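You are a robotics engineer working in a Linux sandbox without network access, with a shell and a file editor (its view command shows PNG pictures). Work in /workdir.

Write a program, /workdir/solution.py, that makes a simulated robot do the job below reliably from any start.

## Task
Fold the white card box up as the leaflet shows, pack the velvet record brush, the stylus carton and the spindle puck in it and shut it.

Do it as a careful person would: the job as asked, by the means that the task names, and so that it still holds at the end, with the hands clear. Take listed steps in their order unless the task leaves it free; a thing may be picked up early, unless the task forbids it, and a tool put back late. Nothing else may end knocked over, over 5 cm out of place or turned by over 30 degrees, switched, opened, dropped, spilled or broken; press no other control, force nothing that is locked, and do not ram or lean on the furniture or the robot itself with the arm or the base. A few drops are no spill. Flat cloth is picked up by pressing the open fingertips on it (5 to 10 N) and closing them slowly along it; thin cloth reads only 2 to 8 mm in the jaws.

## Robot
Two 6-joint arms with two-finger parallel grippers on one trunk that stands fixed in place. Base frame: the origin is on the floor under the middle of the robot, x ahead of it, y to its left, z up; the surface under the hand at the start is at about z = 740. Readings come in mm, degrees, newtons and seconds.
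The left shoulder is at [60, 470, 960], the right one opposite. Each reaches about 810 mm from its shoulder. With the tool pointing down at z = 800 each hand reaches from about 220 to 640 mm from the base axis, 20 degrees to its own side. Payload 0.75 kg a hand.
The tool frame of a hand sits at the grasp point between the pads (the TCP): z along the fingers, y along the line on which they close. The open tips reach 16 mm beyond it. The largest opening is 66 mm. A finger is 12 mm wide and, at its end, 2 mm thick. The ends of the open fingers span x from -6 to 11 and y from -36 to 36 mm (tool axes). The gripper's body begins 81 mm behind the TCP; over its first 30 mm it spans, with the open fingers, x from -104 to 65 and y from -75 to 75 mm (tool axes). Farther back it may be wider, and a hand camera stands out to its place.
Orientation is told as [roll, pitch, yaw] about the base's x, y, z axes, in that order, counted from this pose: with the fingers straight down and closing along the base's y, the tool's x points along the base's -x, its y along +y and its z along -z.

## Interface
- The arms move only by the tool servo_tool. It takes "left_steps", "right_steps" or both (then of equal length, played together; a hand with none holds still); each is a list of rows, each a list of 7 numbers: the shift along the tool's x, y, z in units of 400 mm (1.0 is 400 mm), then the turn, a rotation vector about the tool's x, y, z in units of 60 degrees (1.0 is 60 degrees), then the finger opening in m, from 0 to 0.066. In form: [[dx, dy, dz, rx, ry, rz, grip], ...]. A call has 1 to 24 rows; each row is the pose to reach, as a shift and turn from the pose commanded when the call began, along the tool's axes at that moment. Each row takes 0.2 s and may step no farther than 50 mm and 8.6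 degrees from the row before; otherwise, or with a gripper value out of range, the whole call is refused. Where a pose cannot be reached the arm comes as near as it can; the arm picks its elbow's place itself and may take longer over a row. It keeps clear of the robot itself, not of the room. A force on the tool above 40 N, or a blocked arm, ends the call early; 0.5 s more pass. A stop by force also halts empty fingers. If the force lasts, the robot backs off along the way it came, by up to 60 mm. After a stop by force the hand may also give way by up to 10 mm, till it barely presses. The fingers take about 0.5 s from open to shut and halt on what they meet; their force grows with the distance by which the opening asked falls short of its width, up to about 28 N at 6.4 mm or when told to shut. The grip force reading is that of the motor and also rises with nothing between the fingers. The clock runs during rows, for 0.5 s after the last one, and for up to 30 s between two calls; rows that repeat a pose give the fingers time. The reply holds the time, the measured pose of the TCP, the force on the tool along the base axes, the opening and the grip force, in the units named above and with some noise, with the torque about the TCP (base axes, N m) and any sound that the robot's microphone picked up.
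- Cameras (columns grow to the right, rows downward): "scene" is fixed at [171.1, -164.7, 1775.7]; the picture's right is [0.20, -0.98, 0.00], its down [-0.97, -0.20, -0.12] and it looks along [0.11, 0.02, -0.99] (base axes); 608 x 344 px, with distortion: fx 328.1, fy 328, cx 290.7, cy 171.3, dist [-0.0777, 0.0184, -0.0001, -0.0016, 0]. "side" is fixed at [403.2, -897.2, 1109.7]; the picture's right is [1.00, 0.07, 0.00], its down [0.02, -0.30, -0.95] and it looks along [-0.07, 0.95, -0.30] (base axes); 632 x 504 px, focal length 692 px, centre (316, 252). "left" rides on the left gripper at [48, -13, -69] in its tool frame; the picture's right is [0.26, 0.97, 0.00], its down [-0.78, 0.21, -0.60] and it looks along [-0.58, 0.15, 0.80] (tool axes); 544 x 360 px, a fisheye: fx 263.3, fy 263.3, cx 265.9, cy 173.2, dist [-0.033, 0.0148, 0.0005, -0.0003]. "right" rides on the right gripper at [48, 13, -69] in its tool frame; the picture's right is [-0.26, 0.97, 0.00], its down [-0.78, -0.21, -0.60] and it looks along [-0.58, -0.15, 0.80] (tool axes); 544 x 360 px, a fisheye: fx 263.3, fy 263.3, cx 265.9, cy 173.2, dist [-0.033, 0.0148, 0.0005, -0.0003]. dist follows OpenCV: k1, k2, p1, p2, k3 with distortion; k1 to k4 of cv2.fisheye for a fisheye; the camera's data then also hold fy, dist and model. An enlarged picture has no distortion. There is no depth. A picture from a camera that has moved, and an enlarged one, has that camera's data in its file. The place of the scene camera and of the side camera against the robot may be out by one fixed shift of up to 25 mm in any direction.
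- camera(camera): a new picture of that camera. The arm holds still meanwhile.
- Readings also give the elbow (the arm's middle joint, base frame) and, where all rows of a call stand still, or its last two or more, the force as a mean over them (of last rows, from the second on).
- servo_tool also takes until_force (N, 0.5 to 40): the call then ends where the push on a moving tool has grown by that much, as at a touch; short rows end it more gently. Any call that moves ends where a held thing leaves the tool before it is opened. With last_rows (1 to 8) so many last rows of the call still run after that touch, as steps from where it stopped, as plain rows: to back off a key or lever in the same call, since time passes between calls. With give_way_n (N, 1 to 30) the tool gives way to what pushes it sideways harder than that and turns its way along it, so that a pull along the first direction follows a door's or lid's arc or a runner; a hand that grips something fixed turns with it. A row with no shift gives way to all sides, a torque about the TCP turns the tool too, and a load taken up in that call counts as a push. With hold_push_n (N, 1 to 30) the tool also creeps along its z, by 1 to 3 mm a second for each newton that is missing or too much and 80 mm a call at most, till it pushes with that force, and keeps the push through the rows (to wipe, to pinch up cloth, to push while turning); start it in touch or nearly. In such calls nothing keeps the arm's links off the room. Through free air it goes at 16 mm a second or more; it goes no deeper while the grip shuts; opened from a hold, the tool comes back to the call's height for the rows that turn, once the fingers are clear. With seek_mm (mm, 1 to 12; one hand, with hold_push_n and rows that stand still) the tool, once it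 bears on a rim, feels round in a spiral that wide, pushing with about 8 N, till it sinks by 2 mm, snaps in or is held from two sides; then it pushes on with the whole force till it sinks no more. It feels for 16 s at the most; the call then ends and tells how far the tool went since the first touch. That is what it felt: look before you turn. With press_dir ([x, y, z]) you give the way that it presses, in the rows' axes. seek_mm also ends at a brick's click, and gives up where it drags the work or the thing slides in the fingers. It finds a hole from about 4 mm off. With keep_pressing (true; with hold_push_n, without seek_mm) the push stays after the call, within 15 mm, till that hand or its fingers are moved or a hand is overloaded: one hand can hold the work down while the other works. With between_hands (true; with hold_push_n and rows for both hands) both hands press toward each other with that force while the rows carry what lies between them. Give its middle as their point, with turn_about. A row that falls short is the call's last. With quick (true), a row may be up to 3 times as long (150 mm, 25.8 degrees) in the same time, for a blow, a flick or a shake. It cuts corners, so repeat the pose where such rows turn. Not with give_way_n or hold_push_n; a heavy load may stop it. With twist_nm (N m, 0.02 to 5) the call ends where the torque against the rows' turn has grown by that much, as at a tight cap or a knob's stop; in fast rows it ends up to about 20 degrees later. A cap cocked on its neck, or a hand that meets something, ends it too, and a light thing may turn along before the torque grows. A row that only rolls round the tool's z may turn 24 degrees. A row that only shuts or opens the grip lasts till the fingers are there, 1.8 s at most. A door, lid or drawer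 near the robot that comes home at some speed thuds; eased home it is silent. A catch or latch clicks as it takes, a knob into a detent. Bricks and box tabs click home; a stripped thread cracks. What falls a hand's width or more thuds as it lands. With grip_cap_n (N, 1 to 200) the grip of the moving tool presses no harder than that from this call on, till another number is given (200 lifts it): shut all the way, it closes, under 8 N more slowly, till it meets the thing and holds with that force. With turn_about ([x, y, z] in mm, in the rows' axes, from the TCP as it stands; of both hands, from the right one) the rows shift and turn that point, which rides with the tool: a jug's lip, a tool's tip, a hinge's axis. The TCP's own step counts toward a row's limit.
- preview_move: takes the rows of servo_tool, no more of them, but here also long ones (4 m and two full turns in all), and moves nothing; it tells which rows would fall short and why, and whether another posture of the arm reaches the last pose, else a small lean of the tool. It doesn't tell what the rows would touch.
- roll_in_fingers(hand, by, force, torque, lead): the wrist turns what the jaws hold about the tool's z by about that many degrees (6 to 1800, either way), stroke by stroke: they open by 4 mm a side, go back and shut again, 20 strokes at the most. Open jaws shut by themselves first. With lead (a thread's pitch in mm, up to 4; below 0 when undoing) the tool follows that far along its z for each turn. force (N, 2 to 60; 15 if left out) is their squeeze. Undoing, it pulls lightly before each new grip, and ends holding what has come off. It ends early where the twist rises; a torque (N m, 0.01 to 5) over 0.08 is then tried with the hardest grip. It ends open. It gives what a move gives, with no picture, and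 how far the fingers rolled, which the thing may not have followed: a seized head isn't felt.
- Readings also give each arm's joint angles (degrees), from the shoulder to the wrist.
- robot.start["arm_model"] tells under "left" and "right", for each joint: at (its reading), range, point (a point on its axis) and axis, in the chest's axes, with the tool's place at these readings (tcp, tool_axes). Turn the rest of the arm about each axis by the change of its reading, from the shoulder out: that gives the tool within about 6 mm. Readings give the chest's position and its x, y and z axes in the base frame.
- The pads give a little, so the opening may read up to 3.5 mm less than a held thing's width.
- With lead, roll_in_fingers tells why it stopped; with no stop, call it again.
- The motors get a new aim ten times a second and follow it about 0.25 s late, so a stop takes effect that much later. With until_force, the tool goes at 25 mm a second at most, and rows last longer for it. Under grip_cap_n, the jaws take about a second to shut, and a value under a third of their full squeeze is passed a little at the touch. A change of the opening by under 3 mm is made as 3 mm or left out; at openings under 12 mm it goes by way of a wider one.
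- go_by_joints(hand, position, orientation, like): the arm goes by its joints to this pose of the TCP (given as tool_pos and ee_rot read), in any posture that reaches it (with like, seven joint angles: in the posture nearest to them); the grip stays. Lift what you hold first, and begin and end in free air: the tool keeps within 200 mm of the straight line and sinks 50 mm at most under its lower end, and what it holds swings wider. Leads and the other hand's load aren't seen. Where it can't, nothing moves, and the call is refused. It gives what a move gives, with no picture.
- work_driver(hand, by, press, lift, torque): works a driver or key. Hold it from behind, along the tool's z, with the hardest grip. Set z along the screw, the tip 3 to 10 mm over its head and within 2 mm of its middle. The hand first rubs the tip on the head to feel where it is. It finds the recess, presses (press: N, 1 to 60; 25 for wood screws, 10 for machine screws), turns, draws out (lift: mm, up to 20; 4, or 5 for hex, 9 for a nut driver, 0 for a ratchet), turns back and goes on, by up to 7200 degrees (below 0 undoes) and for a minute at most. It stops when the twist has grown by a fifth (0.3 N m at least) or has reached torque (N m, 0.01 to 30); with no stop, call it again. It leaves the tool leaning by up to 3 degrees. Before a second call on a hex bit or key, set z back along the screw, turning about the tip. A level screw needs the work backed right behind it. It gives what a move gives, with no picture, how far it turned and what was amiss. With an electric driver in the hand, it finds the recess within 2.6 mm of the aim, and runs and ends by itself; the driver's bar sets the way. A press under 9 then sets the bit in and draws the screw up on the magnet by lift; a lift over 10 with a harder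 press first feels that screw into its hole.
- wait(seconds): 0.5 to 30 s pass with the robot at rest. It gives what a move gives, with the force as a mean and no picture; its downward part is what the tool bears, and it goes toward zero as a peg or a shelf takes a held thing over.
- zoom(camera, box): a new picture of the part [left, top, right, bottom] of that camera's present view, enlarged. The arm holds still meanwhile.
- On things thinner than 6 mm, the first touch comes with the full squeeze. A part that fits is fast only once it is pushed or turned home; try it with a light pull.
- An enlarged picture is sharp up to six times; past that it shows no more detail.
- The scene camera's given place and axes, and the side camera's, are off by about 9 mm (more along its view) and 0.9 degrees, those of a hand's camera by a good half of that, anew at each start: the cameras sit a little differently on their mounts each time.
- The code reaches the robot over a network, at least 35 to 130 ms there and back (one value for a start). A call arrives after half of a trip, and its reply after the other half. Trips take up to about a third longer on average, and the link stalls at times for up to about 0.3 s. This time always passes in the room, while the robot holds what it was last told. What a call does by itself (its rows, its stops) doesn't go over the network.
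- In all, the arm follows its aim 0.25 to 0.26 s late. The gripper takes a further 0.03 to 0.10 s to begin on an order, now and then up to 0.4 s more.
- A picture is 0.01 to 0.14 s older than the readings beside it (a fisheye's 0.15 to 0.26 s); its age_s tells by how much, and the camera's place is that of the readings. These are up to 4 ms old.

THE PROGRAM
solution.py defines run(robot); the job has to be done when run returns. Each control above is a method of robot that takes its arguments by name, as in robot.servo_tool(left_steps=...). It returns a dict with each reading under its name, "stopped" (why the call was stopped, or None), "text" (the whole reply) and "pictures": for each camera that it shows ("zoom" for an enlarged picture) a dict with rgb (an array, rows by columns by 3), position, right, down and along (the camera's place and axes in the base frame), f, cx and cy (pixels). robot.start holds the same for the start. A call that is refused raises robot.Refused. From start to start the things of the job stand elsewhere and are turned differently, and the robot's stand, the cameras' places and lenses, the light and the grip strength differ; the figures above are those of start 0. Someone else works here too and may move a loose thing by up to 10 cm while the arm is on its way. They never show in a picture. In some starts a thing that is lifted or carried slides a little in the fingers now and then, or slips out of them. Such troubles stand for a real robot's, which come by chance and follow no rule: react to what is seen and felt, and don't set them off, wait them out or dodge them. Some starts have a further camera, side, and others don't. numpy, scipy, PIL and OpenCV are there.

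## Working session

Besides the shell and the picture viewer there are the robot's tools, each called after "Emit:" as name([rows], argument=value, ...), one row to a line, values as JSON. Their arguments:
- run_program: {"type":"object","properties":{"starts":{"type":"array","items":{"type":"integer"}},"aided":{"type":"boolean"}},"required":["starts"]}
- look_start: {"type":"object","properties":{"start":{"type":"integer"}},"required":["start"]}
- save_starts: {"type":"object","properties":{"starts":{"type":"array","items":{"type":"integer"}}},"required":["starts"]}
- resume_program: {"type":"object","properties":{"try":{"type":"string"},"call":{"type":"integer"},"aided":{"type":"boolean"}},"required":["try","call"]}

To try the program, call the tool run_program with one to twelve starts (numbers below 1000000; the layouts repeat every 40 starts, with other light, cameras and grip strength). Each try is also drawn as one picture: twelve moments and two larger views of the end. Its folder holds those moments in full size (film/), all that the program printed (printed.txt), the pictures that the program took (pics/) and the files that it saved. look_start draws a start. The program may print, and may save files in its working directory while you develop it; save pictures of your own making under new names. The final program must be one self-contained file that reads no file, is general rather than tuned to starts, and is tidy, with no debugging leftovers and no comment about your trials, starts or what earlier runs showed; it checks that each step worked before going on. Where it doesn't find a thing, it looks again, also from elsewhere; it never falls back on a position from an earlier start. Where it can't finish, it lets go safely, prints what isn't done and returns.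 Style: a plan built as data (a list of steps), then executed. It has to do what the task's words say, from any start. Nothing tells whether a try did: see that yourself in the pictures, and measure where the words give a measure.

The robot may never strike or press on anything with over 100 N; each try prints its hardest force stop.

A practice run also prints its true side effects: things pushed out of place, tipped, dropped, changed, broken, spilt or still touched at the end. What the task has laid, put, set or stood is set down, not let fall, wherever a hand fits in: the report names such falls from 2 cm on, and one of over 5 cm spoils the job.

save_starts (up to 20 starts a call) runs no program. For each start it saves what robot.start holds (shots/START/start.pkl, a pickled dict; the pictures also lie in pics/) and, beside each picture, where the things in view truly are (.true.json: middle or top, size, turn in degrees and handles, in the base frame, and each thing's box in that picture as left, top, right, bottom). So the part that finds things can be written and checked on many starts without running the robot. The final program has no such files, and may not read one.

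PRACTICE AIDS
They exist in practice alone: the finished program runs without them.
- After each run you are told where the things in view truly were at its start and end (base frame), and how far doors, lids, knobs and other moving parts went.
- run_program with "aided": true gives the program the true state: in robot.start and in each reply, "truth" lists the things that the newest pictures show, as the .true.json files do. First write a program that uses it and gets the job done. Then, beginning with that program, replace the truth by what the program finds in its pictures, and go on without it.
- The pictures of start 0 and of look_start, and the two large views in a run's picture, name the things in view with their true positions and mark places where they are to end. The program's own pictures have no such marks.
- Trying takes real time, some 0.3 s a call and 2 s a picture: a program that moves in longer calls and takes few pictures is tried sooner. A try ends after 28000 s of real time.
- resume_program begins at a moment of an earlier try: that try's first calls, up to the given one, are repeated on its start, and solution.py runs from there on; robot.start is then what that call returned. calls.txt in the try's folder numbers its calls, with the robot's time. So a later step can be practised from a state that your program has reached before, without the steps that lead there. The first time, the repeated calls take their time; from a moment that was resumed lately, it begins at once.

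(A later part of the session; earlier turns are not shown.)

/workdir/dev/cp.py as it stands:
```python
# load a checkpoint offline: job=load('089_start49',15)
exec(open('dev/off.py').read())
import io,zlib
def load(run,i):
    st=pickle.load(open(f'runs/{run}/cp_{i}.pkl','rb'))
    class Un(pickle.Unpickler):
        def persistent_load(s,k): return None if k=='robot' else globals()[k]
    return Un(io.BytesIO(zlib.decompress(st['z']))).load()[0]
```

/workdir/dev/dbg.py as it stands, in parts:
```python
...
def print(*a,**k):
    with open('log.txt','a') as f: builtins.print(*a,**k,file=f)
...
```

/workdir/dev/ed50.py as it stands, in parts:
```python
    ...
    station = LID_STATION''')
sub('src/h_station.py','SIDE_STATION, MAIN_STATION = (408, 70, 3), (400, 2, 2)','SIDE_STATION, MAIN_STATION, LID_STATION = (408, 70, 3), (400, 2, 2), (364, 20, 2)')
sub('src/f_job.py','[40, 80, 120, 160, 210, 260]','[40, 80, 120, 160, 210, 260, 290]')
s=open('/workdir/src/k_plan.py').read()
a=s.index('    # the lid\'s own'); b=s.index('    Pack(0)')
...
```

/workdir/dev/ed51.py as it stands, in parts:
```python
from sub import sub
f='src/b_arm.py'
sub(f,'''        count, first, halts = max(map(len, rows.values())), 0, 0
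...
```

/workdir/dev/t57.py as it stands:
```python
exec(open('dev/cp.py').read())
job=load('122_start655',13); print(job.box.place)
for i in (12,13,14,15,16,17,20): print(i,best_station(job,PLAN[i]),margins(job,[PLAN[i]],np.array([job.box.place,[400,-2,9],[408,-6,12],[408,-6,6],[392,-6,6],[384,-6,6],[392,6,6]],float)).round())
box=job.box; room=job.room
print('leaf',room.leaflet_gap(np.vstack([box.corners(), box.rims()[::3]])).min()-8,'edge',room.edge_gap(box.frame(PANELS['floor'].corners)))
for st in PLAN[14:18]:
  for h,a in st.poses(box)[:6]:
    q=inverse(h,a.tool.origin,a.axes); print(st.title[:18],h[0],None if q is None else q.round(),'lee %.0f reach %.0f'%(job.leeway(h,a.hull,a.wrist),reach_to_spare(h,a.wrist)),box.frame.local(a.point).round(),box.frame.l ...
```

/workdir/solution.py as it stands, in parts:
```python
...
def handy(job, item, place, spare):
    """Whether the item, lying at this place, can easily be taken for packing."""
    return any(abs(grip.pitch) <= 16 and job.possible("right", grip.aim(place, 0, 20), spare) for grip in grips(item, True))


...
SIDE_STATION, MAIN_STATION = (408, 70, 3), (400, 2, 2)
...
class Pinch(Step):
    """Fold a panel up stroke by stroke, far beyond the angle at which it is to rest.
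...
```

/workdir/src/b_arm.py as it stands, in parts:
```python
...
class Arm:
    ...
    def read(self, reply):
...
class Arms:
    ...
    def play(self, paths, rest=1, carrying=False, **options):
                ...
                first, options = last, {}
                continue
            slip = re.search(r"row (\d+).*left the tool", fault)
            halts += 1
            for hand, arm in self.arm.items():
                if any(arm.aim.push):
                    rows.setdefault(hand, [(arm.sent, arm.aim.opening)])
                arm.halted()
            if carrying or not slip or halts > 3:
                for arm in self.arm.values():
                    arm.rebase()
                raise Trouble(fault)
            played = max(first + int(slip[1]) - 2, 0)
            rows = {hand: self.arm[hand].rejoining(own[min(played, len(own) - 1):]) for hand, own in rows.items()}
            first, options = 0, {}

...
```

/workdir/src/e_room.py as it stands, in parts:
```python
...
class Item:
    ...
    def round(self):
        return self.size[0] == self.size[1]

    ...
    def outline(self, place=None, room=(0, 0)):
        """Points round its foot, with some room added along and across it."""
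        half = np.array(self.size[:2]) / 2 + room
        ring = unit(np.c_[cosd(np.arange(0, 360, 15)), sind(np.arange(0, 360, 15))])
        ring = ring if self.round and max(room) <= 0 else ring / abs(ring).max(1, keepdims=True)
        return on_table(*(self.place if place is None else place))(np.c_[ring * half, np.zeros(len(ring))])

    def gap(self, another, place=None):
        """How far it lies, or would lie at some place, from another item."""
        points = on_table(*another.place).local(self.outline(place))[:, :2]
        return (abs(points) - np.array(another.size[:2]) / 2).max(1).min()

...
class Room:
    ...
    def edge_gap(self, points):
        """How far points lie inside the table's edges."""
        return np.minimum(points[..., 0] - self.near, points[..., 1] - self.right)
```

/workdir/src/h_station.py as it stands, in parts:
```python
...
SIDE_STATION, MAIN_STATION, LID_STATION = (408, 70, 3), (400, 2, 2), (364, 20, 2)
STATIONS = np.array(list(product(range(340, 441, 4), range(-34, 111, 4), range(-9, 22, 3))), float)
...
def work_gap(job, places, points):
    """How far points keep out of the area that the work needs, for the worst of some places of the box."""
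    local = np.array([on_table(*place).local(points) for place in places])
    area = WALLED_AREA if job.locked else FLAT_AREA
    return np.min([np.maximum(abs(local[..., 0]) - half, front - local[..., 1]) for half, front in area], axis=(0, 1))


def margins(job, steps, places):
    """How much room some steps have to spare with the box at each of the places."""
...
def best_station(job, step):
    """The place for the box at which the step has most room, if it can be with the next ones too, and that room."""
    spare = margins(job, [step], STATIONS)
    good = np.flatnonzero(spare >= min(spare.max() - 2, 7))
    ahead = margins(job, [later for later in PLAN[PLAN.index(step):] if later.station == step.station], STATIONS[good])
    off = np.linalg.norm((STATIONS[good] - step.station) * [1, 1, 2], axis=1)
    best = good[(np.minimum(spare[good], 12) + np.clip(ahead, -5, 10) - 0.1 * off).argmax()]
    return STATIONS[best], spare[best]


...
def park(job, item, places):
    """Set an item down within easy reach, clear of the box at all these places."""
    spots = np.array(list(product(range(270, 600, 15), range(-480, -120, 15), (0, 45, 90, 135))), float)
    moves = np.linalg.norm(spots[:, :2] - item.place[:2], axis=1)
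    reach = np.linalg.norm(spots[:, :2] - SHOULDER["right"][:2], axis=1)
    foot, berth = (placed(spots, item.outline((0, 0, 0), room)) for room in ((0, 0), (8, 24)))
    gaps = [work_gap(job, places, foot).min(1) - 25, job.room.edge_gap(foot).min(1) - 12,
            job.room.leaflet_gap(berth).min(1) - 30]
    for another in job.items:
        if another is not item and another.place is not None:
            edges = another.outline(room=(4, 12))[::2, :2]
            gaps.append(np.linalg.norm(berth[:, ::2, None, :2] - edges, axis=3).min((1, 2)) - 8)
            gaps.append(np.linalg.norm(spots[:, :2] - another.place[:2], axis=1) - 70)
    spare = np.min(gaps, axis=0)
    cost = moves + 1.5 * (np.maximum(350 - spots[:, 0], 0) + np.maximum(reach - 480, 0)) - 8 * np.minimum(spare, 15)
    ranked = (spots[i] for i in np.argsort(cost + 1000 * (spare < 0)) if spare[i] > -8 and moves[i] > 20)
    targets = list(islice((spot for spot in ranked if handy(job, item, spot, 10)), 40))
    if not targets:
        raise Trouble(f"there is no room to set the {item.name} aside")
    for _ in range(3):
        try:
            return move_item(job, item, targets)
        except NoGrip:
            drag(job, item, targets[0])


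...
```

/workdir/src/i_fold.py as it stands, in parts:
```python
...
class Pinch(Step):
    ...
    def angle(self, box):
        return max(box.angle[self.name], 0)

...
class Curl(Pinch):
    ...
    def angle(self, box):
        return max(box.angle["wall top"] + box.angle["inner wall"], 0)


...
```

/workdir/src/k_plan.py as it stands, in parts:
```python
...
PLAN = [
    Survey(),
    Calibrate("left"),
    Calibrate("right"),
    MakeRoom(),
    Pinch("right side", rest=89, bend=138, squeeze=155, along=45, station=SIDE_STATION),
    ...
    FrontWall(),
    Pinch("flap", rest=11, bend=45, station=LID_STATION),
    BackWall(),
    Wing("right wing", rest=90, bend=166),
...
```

```bash
cd /workdir && python3 - <<'E'
import re
def sub(f,a,b):
    s=open(f).read(); assert s.count(a)==1,(f,a,s.count(a)); open(f,'w').write(s.replace(a,b))
sub('src/h_station.py','''    spare = margins(job, [step], STATIONS)
    good = np.flatnonzero(spare >= min(spare.max() - 2, 7))
    ahead = margins(job, [later for later in PLAN[PLAN.index(step):] if later.station == step.station], STATIONS[good])
    off = np.linalg.norm((STATIONS[good] - step.station) * [1, 1, 2], axis=1)
    best = good[(np.minimum(spare[good], 12) + np.clip(ahead, -5, 10) - 0.1 * off).argmax()]
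    return STATIONS[best], spare[best]
''','''    places = STATIONS
    if job.box.angle["back wall"] > 15:     # only one hand finds flat card to press on, and that cannot turn the box
        places = np.unique(STATIONS * [1, 1, 0], axis=0) + [0, 0, job.box.place[2]]
    spare = margins(job, [step], places)
    good = np.flatnonzero(spare >= min(spare.max() - 2, 7))
    ahead = margins(job, [later for later in PLAN[PLAN.index(step):] if later.station == step.station], places[good])
    off = np.linalg.norm((places[good] - step.station) * [1, 1, 2], axis=1)
    best = good[(np.minimum(spare[good], 12) + np.clip(ahead, -5, 10) - 0.1 * off).argmax()]
    return places[best], spare[best]
''')
sub('src/b_arm.py','halts > 3','halts > 6')
E
python3 dev/t57.py | head -9; grep -n "def reach_to_spare" -A8 src/*.py; sed -n 1,135p src/i_fold.py
```

```text
[400.8   -6.79   5.58]
12 (array([388.  , 110.  ,   5.58]), np.float64(2.875911354273967)) [ -99.  -97. -107. -102.  -94.  -90.  -83.]
13 (array([392.  ,  10.  ,   5.58]), np.float64(6.875911354273967)) [-4. 11. 12. -8.  5. -2.  6.]
14 (array([396.  ,  10.  ,   5.58]), np.float64(8.91924561971257)) [-4. 11. 13. -8.  5. -2.  6.]
15 (array([400.  ,   2.  ,   5.58]), np.float64(14.875911354273967)) [16. 11. 15. 22.  6. -2.  6.]
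16 (array([400.  ,   2.  ,   5.58]), np.float64(14.875911354273967)) [16. 11. 15. 22.  6. -2.  6.]
17 (array([400.  ,  -2.  ,   5.58]), np.float64(13.386959546707772)) [16. 11. 12. 12.  6. -2.  6.]
20 (array([400.  ,  -2.  ,   5.58]), np.float64(13.386959546707772)) [16. 11. 12. 12.  6. -2.  6.]
leaf 236.4375 edge [203.93 188.06  15.68  31.55]
src/b_arm.py:48:def reach_to_spare(hand, wrist):
src/b_arm.py-49-    w = wrist - SHOULDER[hand]
src/b_arm.py-50-    return np.minimum(REACH - np.linalg.norm(w, axis=-1), 3 * (MOST_LEAN - arm_lean(w)))
src/b_arm.py-51-
src/b_arm.py-52-
src/b_arm.py-53-def inverse(hand, position, R, flipped=False):
src/b_arm.py-54-    """Joint angles, elbow up, that bring the tool to this pose, or None."""
src/b_arm.py-55-    w = position - R[:, 2] * WRIST - SHOULDER[hand]
src/b_arm.py-56-    d = np.linalg.norm(w)


# ---------------------------------------------------------------- folding with one hand

SET_SHARE = 0.63                    # how much of a further bend a crease keeps
PRESS = 20.0
DWELL = 9.0                         # seconds for which a crease is held bent, so that it keeps more


def rim_in_hand(length, angle, inset, roll):
    """Where a panel's rim lies from the inner finger's end: across the jaws and up along them."""
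    rim = np.array([length * cosd(angle) + inset, length * sind(angle) - CARD / 2])
    return rim @ [cosd(roll), sind(roll)], rim @ [-sind(roll), cosd(roll)]


def span_at(length, angle, inset, roll):
    """The span at which the outer finger holds a panel at this angle."""
    if angle - roll > 90:
        return (CARD / 2 * (1 + cosd(angle)) + inset * sind(angle)) / sind(angle - roll)
    across, up = rim_in_hand(length, angle, inset, roll)
    return across + CARD / 2 * sind(angle - roll) - 0.07 * max(up, 0)


@dataclass
class Pinch(Step):
    """Fold a panel up stroke by stroke, far beyond the angle at which it is to rest.

    The inner finger holds the card down beside the crease. The outer one sticks to the panel's rim
    and takes it along while the hand rolls over the inner finger's end.
    """
    name: str
    rest: float                     # the least angle at which it is to rest
    bend: float                     # how far a stroke bends it at the most
    squeeze: float = None           # how far a last squeeze bends it, where the strokes are not enough
    deep: float = 44.0              # how far from the crease the inner finger stands for that
    flip: int = 1
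    along: float = 0.0
    station: tuple = MAIN_STATION
    hand = "left"
    inset = 40.0

    @property
    def title(self):
        return f"fold the {self.name}"

    @property
    def length(self):
        return PANELS[self.name].length

    @property
    def ranges(self):
        return [{self.name: (0, 104)}] + [{ear: (-56, 8)} for ear in carried_by(self.name)[1:]]

    def angle(self, box):
        return max(box.angle[self.name], 0)

    def aim(self, crease, inset, z, roll, span, **rest):
        axes = crease.axes @ Ry(-roll) @ Rz(-90 * self.flip) @ DOWN
        return Aim(crease(-inset, self.along, z), axes, span, -self.flip, **rest)

    def poses(self, box):
        crease = box.crease(self.name)
        stages = [(4, 1.5, -2.7, WIDE), (4, 60, 0, WIDE), (4, 1.5, 30, WIDE)] + [(self.deep, 1.5, 45, 16)] * (self.bend > 90)
        return [(self.hand, self.aim(crease, *stage)) for stage in stages]

    def done(self, job):
        return self.angle(job.box) >= job.enough(self.name, self.rest)

    def do(self, job):
        hand, more = self.hand, 0.0
        for _ in range(9):
            bring(job, self)
            job.watch(other(hand))
            job.approach(hand, self.aim(job.box.crease(self.name), min(self.inset, 20), 0, 0, WIDE), other(hand))
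            squeezing, last = self.squeeze and self.angle(job.box) > 68, False
            try:
                if squeezing:
                    last = self.press_over(job, min(self.squeeze + more, self.squeeze + 6))
                else:
                    last = self.stroke(job, self.bend + more) and not self.squeeze
            except Trouble as trouble:
                print(f"A stroke on the {self.name} broke off: {trouble}")
            job.bends[self.name] += last
            for _ in range(3):
                with suppress(Trouble):
                    self.come_off(job)
                    break
            job.hover(hand, job.arms[hand].aim)
            job.look(*HANDS, ranges=self.ranges[:None if squeezing else 1])
            if self.done(job):
                return
            more += last * min((self.rest + 2 - self.angle(job.box)) / SET_SHARE, 8)

    def set_on(self, job, deepest, roll):
        """Set the open hand astride the panel and press. Returns the crease as the hand has found it, and the inset."""
        angle, crease = self.angle(job.box), Box(job.box.place).crease(self.name)
        inset = min(WIDE - self.length * cosd(angle) - CARD / 2 * sind(angle) - 4.3, deepest)
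        job.press(self.hand, self.aim(crease, inset, CARD / 2, roll, WIDE), PRESS)
        u, along, z = crease.local(job.arms[self.hand].aim.point)
        return crease.child((0, along - self.along, z), np.eye(3)), -u

    def come_off(self, job):
        """Roll the fingers upright before the push ends, for a rolled one may take the card along.

        They open on the way: opened wide at once, the outer one would catch on the panel's rim and lever it back.
        """
        arm, crease = job.arms[self.hand], Box(job.box.place).crease(self.name)
        level = self.aim(crease, 0, 0, 0, WIDE)
        erect = level.axes[:, 2] @ arm.aim.axes[:, 2]
        held = replace(arm.aim.seen_as(level), span=arm.opening, grip=None, push=-0.8 * PRESS * (erect < cosd(10)) * Z)
        eased = min(max(self.length * cosd(65) - crease.local(held.point)[0] * erect, held.span + 4), WIDE)
        opening = [replace(held, span=span) for span in np.linspace(held.span, eased, int((eased - held.span) / 6) + 2)]
        upright = replace(level, point=held.point, push=held.push)
        job.arms.move(self.hand, *opening, rest=0)
        job.arms.move(self.hand, replace(held.toward(upright, 0.85), span=WIDE, grip=None),
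                      upright.moved(8 * Z, push=np.zeros(3)), grip_cap_n=200)
        arm.bias[:] = 0

    def stroke(self, job, goal):
        """Returns whether the stroke was to reach the goal."""
        arms, hand, length, start = job.arms, self.hand, self.length, self.angle(job.box)
        first, last, cap, short = (-2.7, 30, 10, 8) if start < 10 else (0, 45, 7, 5)
        crease, inset = self.set_on(job, self.inset, first)
        push, up = crease.axes @ [-4, 0, -PRESS], rim_in_hand(length, start, inset, first)[1]
        path = []
        for roll in np.linspace(first, last, int((last - first) / 2.9) + 1):
            angle = roll + np.degrees(np.arcsin(min((up + inset * sind(roll) + CARD / 2 * cosd(roll)) / length, 0.9999)))
            span = span_at(length, angle, inset, roll)
            path.append(self.aim(crease, inset, 1.2 * sind(roll), roll, span, grip=span - short,
                                 push=push - 0.7 * cap * sind(roll) * Z))
            if angle > goal:
                break
        arms.move(hand, path[0], rest=3, grip_cap_n=cap)
        arms.move(hand, *path[1:], rest=0)
        if inset > 19 and goal > max(angle, 125) and span > span_at(length, goal - 6, inset, roll):
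```

```bash
cd /workdir && sed -n 415,456p runs/122_start669/log.txt | cut -c1-200; grep -n -B2 -A6 "row 1 (left" runs/122_start649/log.txt | cut -c1-200 | head -30
```

```text
  469 stroke:1949<do:1896 r [  -5.4 -138.9    2.8] e [-0.1 -0.8 -0.3] F [-6 -8 19] o52.6/9.2 
  470 stroke:1950<do:1896 r [  -5.3 -139.3    4.2] e [ 0.  -1.2  0.5] F [-13 -13  23] o51.1/8.1 IW=30.1 WT=7.5
  471 come_off:1930<do:1902 r [  -5. -139.    4.] e [ 0.3 -0.9  0.2] F [12 11 12] o54.0/0.1 IW=9.6 WT=-0.1
  472 come_off:1931<do:1902 r [  -5.1 -137.8   12. ] e [0.3 0.3 0.3] F [11  7 -5] o65.9/0.1 
  473 travel:1290<hover:1299 r [  -5.7 -170.7   94.9] e [-0.4  0.4 -0.1] F [-1 -1 -7] o65.9/0.1 
* 475 look:1233<do:1905 l+r ok 346/373 at [429.4   0.4  10.7] d[-0.6  0.4 -0.3] WT=4(-4~2.6) IW=5(+5~3.0)
#### 11 roll the front wall over the ears call 475 t=1140.6
  476 travel:1290<watch:1239 r [ -68.9 -260.6  149.4] e [ 0.4  1.1 -0.6] F [12  5 -2] o65.9/0.0 
  478 travel:1290<hover:1299 l [  1.   39.6 119.8] e [ 1.  -0.4 -0.2] F [-5  8  1] o65.9/0.1 
* 480 look:1233<approach:1306 l+r ok 394/423 at [429.2   0.8  10.7] d[-0.8  0.8 -0.3] WT=4(-4~2.8) IW=5(+5~3.1)
  481 travel:1290<press:1313 l [ 0.5 40.6  8.2] e [ 0.5  0.6 -0.8] F [-4  7  5] o0.0/25.7 
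  482 press:1315<hold_down:1994 l [ 1.  39.5  3.3] e [ 1.  -0.5  0.3] F [ 7 -6 21] o0.0/25.1 
* 483 look:1233<do:2133 r ok 235/267 at [429.4   0.1  10.7] d[-0.6  1.1 -0.3] WT=4(-4~2.9) IW=5(+4~3.3)
!! stopped stopped in row 22 (right hand): the force on the tool passed its limit at 40 N (the readings are from after the stop); the commanded pose is now the measured one
  484 travel:1290<lift:2157 r [   0.6 -205.8   14.7] e [0. 0. 0.] F [ 3  1 -2] o0.0/0.0 brush=(452,-334,761,-1,15) carton=(525,-323,749,-135,0)
While trying to roll the front wall over the ears: stopped in row 22 (right hand): the force on the tool passed its limit at 40 N (the readings are from after the stop); the commanded pose is now the 
  485 withdraw:1346<recover:1350 l [  1.6  56.8 100.5] e [1.  0.7 0.5] F [-2  2 -6] o0.0/25.5 brush=(452,-335,759,-1,12)
  486 withdraw:1346<recover:1350 r [  -1.5 -226.9  101.3] e [-1.5 -1.4  1.3] F [-2  1 -6] o0.0/0.1 
  489 travel:1290<watch:1239 l [ 38.8 309.8 244.6] e [-0.   1.7 -0.4] F [ 6 -4 -2] o65.9/0.1 
  491 travel:1290<watch:1239 r [ -69.1 -262.5  150.1] e [ 0.2 -0.8  0.1] F [12  4 -1] o65.9/0.0 
* 493 look:1233<look_again:1245 l+r ok 568/618 at [429.4  -0.1  10.8] d[-0.6  0.9 -0.2] FW=0(-0~1.2) WT=4(-4~3.0) IW=5(+5~3.1)
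  495 travel:1290<hover:1299 l [  0.1  39.4 120.6] e [ 0.1 -0.6  0.6] F [-5  8  3] o65.9/0.0 
* 497 look:1233<approach:1306 l+r ok 406/441 at [429.3   0.3  10.7] d[-0.7  1.3 -0.3] WT=4(-4~3.1) IW=5(+5~3.1)
  498 travel:1290<press:1313 l [ 0.5 39.2  9.5] e [ 0.5 -0.8  0.5] F [-4  5  3] o0.0/26.2 
  499 press:1315<hold_down:1994 l [ 0.6 39.5  3.3] e [ 0.6 -0.5  0.3] F [ 4 -4 21] o0.0/25.5 
* 500 look:1233<do:2133 r ok 241/277 at [429.3   0.5  10.8] d[-0.7  0.5 -0.2] WT=4(-4~3.0) IW=5(+5~3.2)
  501 travel:1290<lift:2157 r [  -0.5 -207.1    2.3] e [-0.5 -0.1 -0.7] F [-10  -1   5] o0.0/25.6 brush=(452,-342,759,-4,17) carton=(526,-325,749,-134,0)
  503 lift:2161<do:2135 r [   1.2 -139.7    6. ] e [ 1.2 -4.2 -0.3] F [-10  -6   5] o0.0/25.5 IW=28.5 FW=19.7 WT=10.9
  504 lift:2162<do:2135 r [  0.2 -84.   44.9] e [ 0.2 -3.4 -1.7] F [-14 -10   2] o0.0/25.9 IW=14.2 FW=87.2 WT=2.5 RFE=89.3 LFE=89.3
  505 lift:2163<do:2135 r [  -0.4 -168.2   33.4] e [-0.4 -0.4 -0.6] F [13  3 -7] o0.0/25.9 FW=43.4 RFE=87.4 LFE=87.6
  507 travel:1290<hover:1299 r [-74.6 -89.9 170.4] e [0.4 0.1 0.4] F [ 0  0 -6] o65.9/0.1 box=(429,0,741,11,0)
* 508 look:1233<lift:2165 r ok 229/252 at [429.3   1.5  10.9] d[ 0.3  1.5 -0.1] FW=43(+1~1.2) WT=8(-6~3.0) IW=9(+5~3.0)
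  510 travel:1290<roll_over:2173 r [   0.3 -162.5   28.8] e [ 0.3 -0.7 -0.9] F [-8 -2  4] o0.0/23.1 
  511 roll_over:2174<do:2137 r [  1.  -84.5  44.8] e [ 1.  -3.8 -1.8] F [-15 -10   3] o0.0/22.5 FW=87.8 RFE=89.4 LFE=89.4
  512 roll_over:2176<do:2137 r [  0.8 -80.1  70.1] e [0.8 1.  1.4] F [17 11 -3] o49.7/0.0 IW=17.6 FW=90.1 WT=5.4
  513 roll_over:2177<do:2137 r [ -0.4 -64.4  47.9] e [-0.4  0.9 -0.2] F [-8 -8 12] o27.7/0.1 RS=90.1 IW=27.8 WT=97.6 LFE=90.5 LS=90.1
  514 roll_over:2178<do:2137 r [  0.2 -49.   27.5] e [0.2 2.2 3.2] F [2 4 8] o33.1/1.3 IW=41.3 LFE=89.6
  515 squeeze_home:2196<do:2140 r [  1.7 -59.5  20.8] e [1.7 2.5 6.8] F [-18 -15   9] o22.7/10.3 IW=62.1 WT=96.6
  516 squeeze_home:2198<do:2140 r [  1.6 -81.6  23. ] e [1.6 1.7 8. ] F [15 13  0] o20.9/26.7 IW=72.7 WT=88.4
  517 squeeze_home:2203<do:2140 r [  1.9 -80.7  22.6] e [1.9 2.6 7.6] F [5 1 0] o9.0/32.8 IW=110.2 WT=69.8
!! heard click, click
  518 squeeze_home:2203<do:2140 r [  2.  -81.7  22.7] e [2.  1.6 7.7] F [-15 -11   8] o9.0/33.2 IW=99.2 WT=81.3
483-  565 squeeze:2387<do:2363 l [-67.6 141.2 147.3] e [-3.3  0.2 -2.5] F [-6  6  0] o29.4/0.3 LID=34.3 LW=123.4
484-!! stopped stopped in row 8 (left hand): the held thing left the tool; the commanded pose is now the measured one
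485:!! stopped stopped in row 1 (left hand): the held thing left the tool; the commanded pose is now the measured one
486:!! stopped stopped in row 1 (left hand): the held thing left the tool; the commanded pose is now the measured one
487-  569 squeeze:2388<do:2363 l [-52.1 159.1 139.9] e [-1.7  1.  -3. ] F [-4  3  3] o11.2/2.7 LID=33.0 LW=164.3
488-  571 squeeze:2390<do:2363 l [-106.5  133.9  152.5] e [-0.3 -1.1  0.3] F [ 5 -8 -2] o61.1/0.1 BW=35.0 LW=96.7
489-  574 travel:1290<look_down:2308 l [  0.7 169.1 285.8] e [ 0.7 -0.9  0.8] F [-6  3 -3] o66.0/0.0 
490-* 575 look:1233<look_down:2312 l ok 124/168 at [364.9  17.6   3.2] d[-2.1  0.6  0.2] WT=87(+3~0.2) IW=92(-3~0.2) BW=36(-1~1.6) LID=29(+4~2.2) LW=97(-0~1.1)
491-  576 let_go:1326<do:2371 r [-1.9  7.5 29.4] e [0.9 2.2 1.7] F [ 3  2 -6] o0.0/22.9 
492-#### 16 fold the flap in call 576 t=1435.2
```

```bash
cd /workdir && grep -n "brush=\|carton=\|puck=\|####\|While" runs/122_start669/log.txt | sed -n 1,60p | cut -c1-190; grep -n "class Curl" -A14 src/i_fold.py; grep -n "def lift" -B32 -A14 src/i_fold.py
```

```text
1:#### 0 find the blank, the table's edges and the leaflet call 0 t=0
2:  3 travel:1290<go_home:1295 l [330.  429.3 250.2] e [-0.  -0.7  0.2] F [ 7 -2  3] o65.9/0.1 box=(283,121,741,31,0) brush=(570,-174,750,24,0) carton=(525,2,749,-111,0) puck=(261,-122,748,-
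13:#### 1 calibrate the left hand call 24 t=76.8
27:#### 2 calibrate the right hand call 44 t=139.8
41:#### 3 make room for folding call 65 t=199.1
63:  95 move_item:1608<park:1708 r [-173.3 -352.    14.9] e [ 1.3 -0.  -0.1] F [12  2 -6] o37.4/8.2 puck=(317,-271,759,180,0)
64:  96 set_down:1592<move_item:1613 r [-174.  -352.3   12.6] e [ 0.6 -0.4 -0.4] F [2 0 4] o37.4/9.0 puck=(317,-272,757,180,0)
65:  97 set_down:1593<move_item:1613 r [-174.2 -352.9    4.2] e [ 0.4 -0.9  0.2] F [ 2 -1  6] o37.4/8.7 puck=(317,-273,749,180,1)
75:  106 pick_up:1583<move_item:1604 r [ 149.7 -225.4    6.1] e [1.8 1.2 1.1] F [-7 -1  4] o37.1/7.2 carton=(527,1,749,-111,0)
76:  108 move_item:1608<park:1708 r [ -18.1 -499.7   34.4] e [-0.1 -0.8 -0.6] F [ 9 -2 -6] o37.1/7.2 carton=(523,-319,777,-135,0)
77:  109 set_down:1592<move_item:1613 r [ -18.6 -499.    12.8] e [-0.6 -0.1 -0.2] F [-4  2  3] o37.1/7.6 carton=(523,-319,755,-135,0)
78:  110 set_down:1593<move_item:1613 r [ -17.6 -499.3    6.5] e [ 0.4 -0.4  2.5] F [-9  3  9] o37.1/7.8 carton=(524,-319,749,-135,0)
83:#### 4 fold the right side call 114 t=326.4
154:#### 5 fold the left side call 192 t=495.9
161:  199 pick_up:1583<move_item:1604 r [ 139.3 -302.4    1.5] e [-1.1 -0.9 -3.5] F [-9 -2  4] o29.5/8.4 brush=(571,-176,750,25,0)
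162:  200 move_item:1608<park:1708 r [ 139.7 -354.8   14. ] e [-0.4  0.1 -1. ] F [20  3 -6] o29.5/8.5 brush=(586,-226,762,45,1)
164:  202 set_down:1593<move_item:1613 r [ 138.5 -356.     3. ] e [-1.6 -1.1 -1. ] F [-2  0  3] o29.5/8.5 brush=(585,-227,751,45,1)
234:#### 6 turn the right front ear in call 276 t=674.6
239:  281 travel:1290<pick_up:1578 r [-197.7 -312.6   27. ] e [ 0.3  0.5 -0. ] F [3 3 4] o58.0/0.1 puck=(257,-288,748,178,0)
242:While trying to turn the right front ear in: the fingers have missed the spindle puck
266:  311 move_item:1608<park:1708 r [-177.  -394.7   15.3] e [-1.8 -0.5  0.3] F [-10   0   2] o37.4/8.3 puck=(359,-347,759,178,0)
267:  312 set_down:1592<move_item:1613 r [-176.1 -395.3   13. ] e [-0.9 -1.1 -0. ] F [-9 -1  2] o37.4/8.3 puck=(360,-348,756,178,0)
268:  313 set_down:1593<move_item:1613 r [-175.8 -395.2    5.1] e [-0.6 -1.   1.1] F [-10  -1   5] o37.4/8.2 puck=(360,-348,749,178,0)
308:#### 7 turn the left front ear in call 355 t=872.0
329:#### 8 turn the right back ear in call 378 t=925.9
350:#### 9 turn the left back ear in call 401 t=983.0
357:  409 pick_up:1583<move_item:1604 r [ 177.7 -263.6    0.4] e [-1.3 -1.8 -4.6] F [11  4  7] o29.5/8.3 brush=(587,-228,750,45,0)
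358:  410 move_item:1608<park:1708 r [  39.1 -358.4   32.5] e [ 0.4 -0.3 -0.5] F [13  3 -4] o29.5/8.3 brush=(454,-332,782,0,0)
359:  411 set_down:1592<move_item:1613 r [  38.4 -359.1   14.1] e [-0.3 -1.   1.1] F [1 1 4] o29.5/8.4 brush=(453,-332,764,0,6)
360:  412 set_down:1593<move_item:1613 r [  38.7 -359.1    8.2] e [ 0.1 -1.   4.2] F [-2  0 11] o29.5/8.2 brush=(453,-333,759,0,13)
400:#### 10 fold the inner wall call 451 t=1096.5
421:#### 11 roll the front wall over the ears call 475 t=1140.6
429:  484 travel:1290<lift:2157 r [   0.6 -205.8   14.7] e [0. 0. 0.] F [ 3  1 -2] o0.0/0.0 brush=(452,-334,761,-1,15) carton=(525,-323,749,-135,0)
430:While trying to roll the front wall over the ears: stopped in row 22 (right hand): the force on the tool passed its limit at 40 N (the readings are from after the stop); the commanded po
431:  485 withdraw:1346<recover:1350 l [  1.6  56.8 100.5] e [1.  0.7 0.5] F [-2  2 -6] o0.0/25.5 brush=(452,-335,759,-1,12)
441:  501 travel:1290<lift:2157 r [  -0.5 -207.1    2.3] e [-0.5 -0.1 -0.7] F [-10  -1   5] o0.0/25.6 brush=(452,-342,759,-4,17) carton=(526,-325,749,-134,0)
466:#### 12 fold the flap call 531 t=1313.7
478:#### 13 fold the back wall and the lid up call 544 t=1338.3
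512:#### 14 fold the right wing in call 583 t=1435.4
537:#### 15 fold the left wing in call 618 t=1541.3
562:#### 16 fold the flap in call 652 t=1629.8
581:#### 17 pack the velvet record brush call 675 t=1691.7
594:  688 pick_up:1583<move_item:1604 r [  34.8 -369.9    4.3] e [ 1.5  0.5 -0.7] F [3 1 6] o29.9/8.2 brush=(454,-346,750,-9,0)
596:  691 move_item:1608<do:2466 r [-17.4  17.7  70.9] e [0.6 1.7 0.8] F [-14 -17   0] o29.5/9.0 brush=(354,31,816,5,0)
598:  693 set_down:1592<move_item:1613 r [-17.6  18.   16.9] e [-0.1  2.1  0.9] F [2 2 4] o29.5/8.8 brush=(354,31,763,5,0)
599:  694 set_down:1593<move_item:1613 r [-17.5  18.1   8.8] e [-0.   2.1  1.8] F [3 4 4] o29.5/9.6 brush=(354,31,754,5,0)
604:#### 18 pack the stylus carton call 698 t=1738.2
613:  709 move_item:1608<do:2466 r [-29.6 -35.8  69.2] e [ 0.4  0.2 -0.9] F [-12 -14   0] o37.1/6.5 carton=(351,-22,816,-82,1)
615:  711 set_down:1592<move_item:1613 r [-30.4 -35.2  14.3] e [-0.7  0.6 -1.7] F [ 1 -1  4] o37.1/6.9 carton=(350,-22,761,-82,1)
616:  712 set_down:1593<move_item:1613 r [-30.4 -34.5   7.1] e [-0.7  1.4  0.1] F [2 4 3] o37.1/6.6 carton=(350,-22,754,-82,1)
617:  713 set_down:1595<move_item:1613 r [-32.2 -36.1   7.1] e [-2.5 -0.3 -0.9] F [-3 -4  0] o48.2/0.0 carton=(350,-22,752,-82,0)
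621:#### 19 pack the spindle puck call 716 t=1775.4
629:  724 pick_up:1583<move_item:1604 r [ -61.7 -361.5    4.1] e [-0.7 -0.1 -0.9] F [0 0 5] o37.4/8.8 puck=(360,-350,749,178,0)
630:  726 move_item:1608<do:2466 r [ 29.3 -36.5  69.4] e [-0.7 -0.5 -0.6] F [-16 -16   0] o37.4/8.8 puck=(410,-17,813,95,0)
632:  728 set_down:1592<move_item:1613 r [ 30.5 -34.7  15.8] e [-0.1  0.5 -0.2] F [3 3 3] o37.4/8.5 puck=(410,-16,760,95,0)
633:  729 set_down:1593<move_item:1613 r [ 30.1 -34.6   7.6] e [-0.4  0.7  0.6] F [3 2 5] o37.4/8.7 puck=(410,-16,752,95,0)
638:#### 20 shut the lid call 733 t=1808.4
652:  751 travel:1290<watch:1239 r [ -32.8 -268.6  149.9] e [ 0.3 -0.7 -0.1] F [ 0 -1 -7] o65.9/0.0 puck=(411,-18,752,94,0)
658:  757 tuck:2599<do:2509 l [-2.3 38.  74.7] e [-1.8 -0.6 -2.1] F [-2  2 -3] o57.2/0.9 brush=(354,29,753,5,0) carton=(350,-24,752,-83,0) FL=56.9
660:  758 tuck:2599<do:2509 l [-2.1 37.5 75.6] e [-1.6 -1.1 -1.2] F [-1  2 -4] o57.2/0.1 box=(377,13,741,7,0) brush=(354,27,753,5,0) carton=(350,-26,752,-83,0) puck=(411,-20,751,94,0) BW=86.
163:class Curl(Pinch):
164-    """Bend the front wall's far end up a little, so that a finger gets under it."""
165-    hand = "right"
166-    inset = 3.5
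167-    ranges = [{"wall top": (0, 18)}]
168-
169-    def angle(self, box):
170-        return max(box.angle["wall top"] + box.angle["inner wall"], 0)
171-
172-
173-# ---------------------------------------------------------------- folding with both hands
174-
175-def hold_down(job, hand, where, force=16.0, flat=True):
176-    """Keep the box still with a fingertip at the aim that where(box) gives."""
177-    job.approach(hand, where(job.box), other(hand), height=120)
305-        return [("right", aim) for aim in aims] + [("left", self.holder(box))]
306-
307-    @staticmethod
308-    def curl(box):
309-        return box.angle["wall top"] + box.angle["inner wall"]
310-
311-    def done(self, job):
312-        return job.box.angle["front wall"] > 83 and self.curl(job.box) > 168
313-
314-    def do(self, job):
315-        job.watch("right")
316-        hold_down(job, "left", self.holder, 22)
317-        job.look("right", held=True)
318-        if job.box.angle["front wall"] < 30 and self.curl(job.box) < 60:
319-            self.lift(job)
320-        if self.curl(job.box) < 60:
321-            self.roll_over(job)
322-        else:
323-            self.push_up(job)
324-        self.squeeze_home(job)
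325-        job.let_go("left")
326-        if job.arms.heard.count("click") < 2:
327-            raise Trouble("the tabs have not clicked home")
328-        for name, angle in self.HOME.items():
329-            job.tracker.expect(name, angle, 0.2)
330-        job.locked.update(self.HOME)
331-        job.watch(*HANDS)
332-        job.look(*HANDS)
333-        job.press("right", self.on_top(job.box), 18, flat=False)
334-        job.arms.wait(3)
335-        job.let_go("right")
336-
337:    def lift(self, job):
338-        """Lift the wall by its end until the finger gets under the wall itself, and push it upright."""
339-        arms, box = job.arms, job.box
340-        start, curl, back = box.angle["front wall"], self.curl(box), box.frame.axes[:, 1]
341-        job.travel("right", self.under_rim(box, start, curl).moved(-16 * back))
342-        arms.settle("right")
343-        rise = [(start, curl), (start + 3, curl + 10), (max(start, 16), curl + 15), (32, curl + 20)]
344-        push = [self.behind(box, *stage) for stage in self.PUSH]
345-        arms.move("right", *(self.under_rim(box, *stage, 3) for stage in rise), push[0].moved(-9 * back), step=6, rest=0)
346-        arms.move("right", *push, step=7, rest=5)
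347-        arms.move("right", *push[:2:-1], push[3].moved(-55 * back), step=14)
348-        job.hover("right", Aim(box.frame(-75, -90, 0), box.frame.axes @ DOWN), 170)
349-        job.look("right", ranges=self.RAISED, held=True)
350-        if job.box.angle["front wall"] < 30:
351-            raise Trouble("the front wall has not come up")
```

```bash
cd /workdir && grep -n "def gap" -A9 src/e_room.py src/g_items.py src/c_box.py | head -30; grep -n "def handy" -A10 src/g_items.py; grep -n "def move_item" -A32 src/g_items.py; sed -n 350,356p runs/122_start669/log.txt | cut -c1-160; sed -n 362,368p runs/122_start669/log.txt | cut -c1-160
cat > dev/t58.py <<'E'
exec(open('dev/cp.py').read())
job=load('122_start669',8); print(job.box.place,[ (i.name,i.place) for i in job.items])
def move_item(job,item,targets,*a):
    print(item.name,len(targets))
    for t in targets[:40:3]: print(t,[round(item.gap(o,t)) for o in job.items if o is not item], round(work_gap(job,P,item.outline(t)).min()), round(job.room.edge_gap(item.outline(t)).min()))
tg=best_station(job,PLAN[9])[0]; print(tg)
P=[*np.linspace(job.box.place,tg,6),MAIN_STATION]
park(job,job.items[0],P)
E
python3 dev/t58.py
```

```text
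src/e_room.py:66:    def gap(self, another, place=None):
src/e_room.py-67-        """How far it lies, or would lie at some place, from another item."""
src/e_room.py-68-        points = on_table(*another.place).local(self.outline(place))[:, :2]
src/e_room.py-69-        return (abs(points) - np.array(another.size[:2]) / 2).max(1).min()
src/e_room.py-70-
src/e_room.py-71-    def find(self, view, room, middle, reach, lift=0.0):
src/e_room.py-72-        """Its place (x, y, yaw) as the view shows it on the table within a reach of some middle, or None."""
src/e_room.py-73-        length, width, height = self.mark_size
src/e_room.py-74-        chart = Chart(view, np.subtract(middle[:2], reach), np.add(middle[:2], reach), height + lift, 1.0)
src/e_room.py-75-        chart.rgb = blurred(chart.rgb, 0.8)
--
src/c_box.py:118:    def gape(self):
src/c_box.py-119-        """How far the lid stands open."""
src/c_box.py-120-        return 180 - self.angle["back wall"] - self.angle["lid"]
src/c_box.py-121-
src/c_box.py-122-    def folded(self, angle):
src/c_box.py-123-        return Box(self.place, {**self.angle, **angle})
src/c_box.py-124-
src/c_box.py-125-    def moved(self, place):
src/c_box.py-126-        return Box(place, self.angle)
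src/c_box.py-127-
108:def handy(job, item, place, spare):
109-    """Whether the item, lying at this place, can easily be taken for packing."""
110-    return any(abs(grip.pitch) <= 16 and job.possible("right", grip.aim(place, 0, 20), spare) for grip in grips(item, True))
111-
112-
113-def choose_grip(job, item, targets, level, upright):
114-    """The best grip that takes the item from its place to one of the targets, with that target."""
115-    obstacles, symmetry = job.obstacles(item), 45 if item.round else 180
116-    for grip in grips(item, upright):
117-        if not grip.fits(job, item.place, item.level, 20, obstacles):
118-            continue
165:def move_item(job, item, targets, level=0.0):
166-    """Carry an item to the first of the targets that will do; those at a level above the table are in the box."""
167-    box = job.box
168-    grip, target = pick_up(job, item, targets, level, upright=level > 0)
169-    way = grip.way(target, level, job.obstacles(item))
170-    if level:
171-        job.watch("left")
172-    job.arms.move("right", *way, step=16, carrying=True)
173-    if level and not (job.match([job.shoot("left")], (), [NEAR_BY, FAR_OFF]) and apart(box.place, job.box.place) < 7):
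174-        job.arms.move("right", *way[::-1], step=16, carrying=True)
175-        set_down(job, grip, item.place, item.level)
176-        raise Trouble("the box has been moved")
177-    set_down(job, grip, target, level)
178-
179-
180-def drag(job, item, goal):
181-    """Press on top of an item and draw it some way toward a goal, past what else lies there."""
182-    obstacles, way = job.obstacles(item), np.r_[goal[:2] - item.place[:2], 0]
183-
184-    def clearance(shift):
185-        foot = item.outline(item.place + shift)
186-        return min(np.linalg.norm(foot[:, None, :2] - obstacles[:, :2], axis=2).min(), job.room.edge_gap(foot).min(), 15)
187-
188-    shifts = [Rz(by) @ unit(way) * min(np.linalg.norm(way), 60) for by in (0, 25, -25, 50, -50, 75, -75)]
189-    shifts.sort(key=lambda shift: -clearance(shift) - clearance(shift / 2) / 2 - 8 * unit(shift) @ unit(way))
190-    for shift, lean, side, heading in product(shifts, range(0, 61, 6), (0, 90, -90, 45, -45), range(0, 360, 15)):
191-        aim = fingertip(item.top, Rz(heading) @ Ry(-lean) @ Rz(side) @ DOWN)
192-        if all(job.possible("right", end, 3) and end.gap(obstacles) > 3 for end in (aim, aim.moved(shift))):
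193-            break
194-    else:
195-        raise Trouble(f"the {item.name} is out of reach")
196-    if sight(job, item, aim):
197-        job.press("right", replace(aim, point=item.top), item.squeeze, flat=False)
#### 9 turn the left back ear in call 401 t=983.0
  403 travel:1290<bring:1785 l [-43.5 406.6 250. ] e [ 0.6 -0.3 -0. ] F [ 7 -3  2] o65.9/0.0 
> grip velvet record brush 0 0 0 [ 585.5 -227.    45. ] -> [ 450. -330.    0.] 0.0s
  405 travel:1290<hover:1299 r [ 172.4 -269.    85.2] e [ 0.8 -0.5  0.2] F [-21  -9   0] o65.5/0.1 
+ 406 sight:1500<pick_up:1573 r brush (array([ 585.5, -227. ,   45. ]), np.float64(0.0), array([-0.5,  0. ,  0. ]))
  407 travel:1290<pick_up:1578 r [ 179.3 -262.2   26.9] e [ 0.3 -0.4 -0.1] F [6 1 3] o49.7/0.1 
  408 pick_up:1580<move_item:1604 r [ 179.6 -261.7    5.8] e [0.6 0.1 0.8] F [6 1 3] o49.7/0.1 
  414 set_down:1597<move_item:1613 r [  37.9 -359.2   79.6] e [-0.8 -1.2 -0.4] F [-1  2 -8] o40.3/0.0 
  415 travel:1290<hover:1299 r [  28.8 -357.5   85. ] e [0.1 0.  0. ] F [11  4 -3] o65.9/0.1 
+ 416 sight:1500<set_down:1598 r brush (array([ 455. , -333.1,   -1.5]), np.float64(0.0), array([ 2. , -1.1, -1.5]))
> slide [393.9  25.8   2.8] -> [432.   2.  12.]
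  417 travel:1290<hover:1299 l [  0.1 235.3 109.4] e [ 0.1  0.3 -0.6] F [-7  6  1] o65.9/0.0 
  418 travel:1290<hover:1299 r [   0.1 -108.1  110.1] e [ 0.1 -0.1  0.1] F [-11 -12   0] o65.9/0.0 
* 420 look:1233<slide:1752 l+r ok 179/188 at [394.7  25.7   3. ] d[-0.3  0.7 -0. ]
[393.92  25.76   2.8 ] [('velvet record brush', array([ 585.5, -227. ,   45. ])), ('stylus carton', array([ 526., -318.,   45.])), ('spindle puck', array([ 360., -348.,    0.]))]
[432.   2.  12.]
velvet record brush 40
[ 450. -330.    0.] [1, 26] 33 54
[ 285. -255.  135.] [151, 35] 36 45
[ 270. -270.    0.] [154, 44] 48 27
[ 270. -285.  135.] [140, 29] 53 30
[ 270. -300.   45.] [160, 42] 51 30
[ 285. -270.    0.] [143, 44] 33 42
[ 285. -240.  135.] [162, 47] 31 45
[ 285. -285.    0.] [132, 29] 33 42
[ 270. -300.  135.] [130, 29] 54 30
[ 285. -240.    0.] [164, 74] 26 42
[ 285. -315.   45.] [139, 27] 38 42
[ 270. -330.    0.] [128, 26] 51 27
[ 270. -270.   45.] [181, 57] 29 30
[ 585. -270.   45.] [5, 164] 24 87
```

```bash
cd /workdir && python3 - <<'E'
def sub(f,a,b):
    s=open(f).read(); assert s.count(a)==1,(f,a,s.count(a)); open(f,'w').write(s.replace(a,b))
sub('src/h_station.py','''    for another in job.items:
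        if another is not item and another.place is not None:
            edges = another.outline(room=(4, 12))[::2, :2]
            gaps.append(np.linalg.norm(berth[:, ::2, None, :2] - edges, axis=3).min((1, 2)) - 8)
            gaps.append(np.linalg.norm(spots[:, :2] - another.place[:2], axis=1) - 70)
''','''    others = [another for another in job.items if another is not item and another.place is not None]
    for another in others:
        edges = another.outline(room=(4, 12))[::2, :2]
        gaps.append(np.linalg.norm(berth[:, ::2, None, :2] - edges, axis=3).min((1, 2)) - 8)
        gaps.append(np.linalg.norm(spots[:, :2] - another.place[:2], axis=1) - 70)
''')
sub('src/h_station.py','''    targets = list(islice((spot for spot in ranked if handy(job, item, spot, 10)), 40))
''','''    free = (spot for spot in ranked if all(item.gap(another, spot) > 14 for another in others))
    targets = list(islice((spot for spot in free if handy(job, item, spot, 10)), 40))
''')
sub('src/k_plan.py','''    Pinch("flap", rest=11, bend=45, station=LID_STATION),
''','''    Pinch("flap", rest=11, bend=45, station=LID_STATION),       # only a curl, so that a finger gets under the lid
''')
E
python3 dev/t58.py | tail -15 | head -6; cat src/*.py > solution.py; python3 -m py_compile solution.py; python3 -m pyflakes solution.py 2>&1 | head; cp -r src bak/src_123; cp solution.py bak/solution_123.py
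```

```text
velvet record brush 40
[ 285. -270.  135.] [140, 27] 38 45
[ 270. -255.    0.] [164, 59] 41 27
[ 285. -285.   45.] [160, 42] 36 45
[ 270. -285.   45.] [170, 52] 44 30
[ 285. -300.   45.] [149, 37] 36 45
python3.13: No module named pyflakes
```

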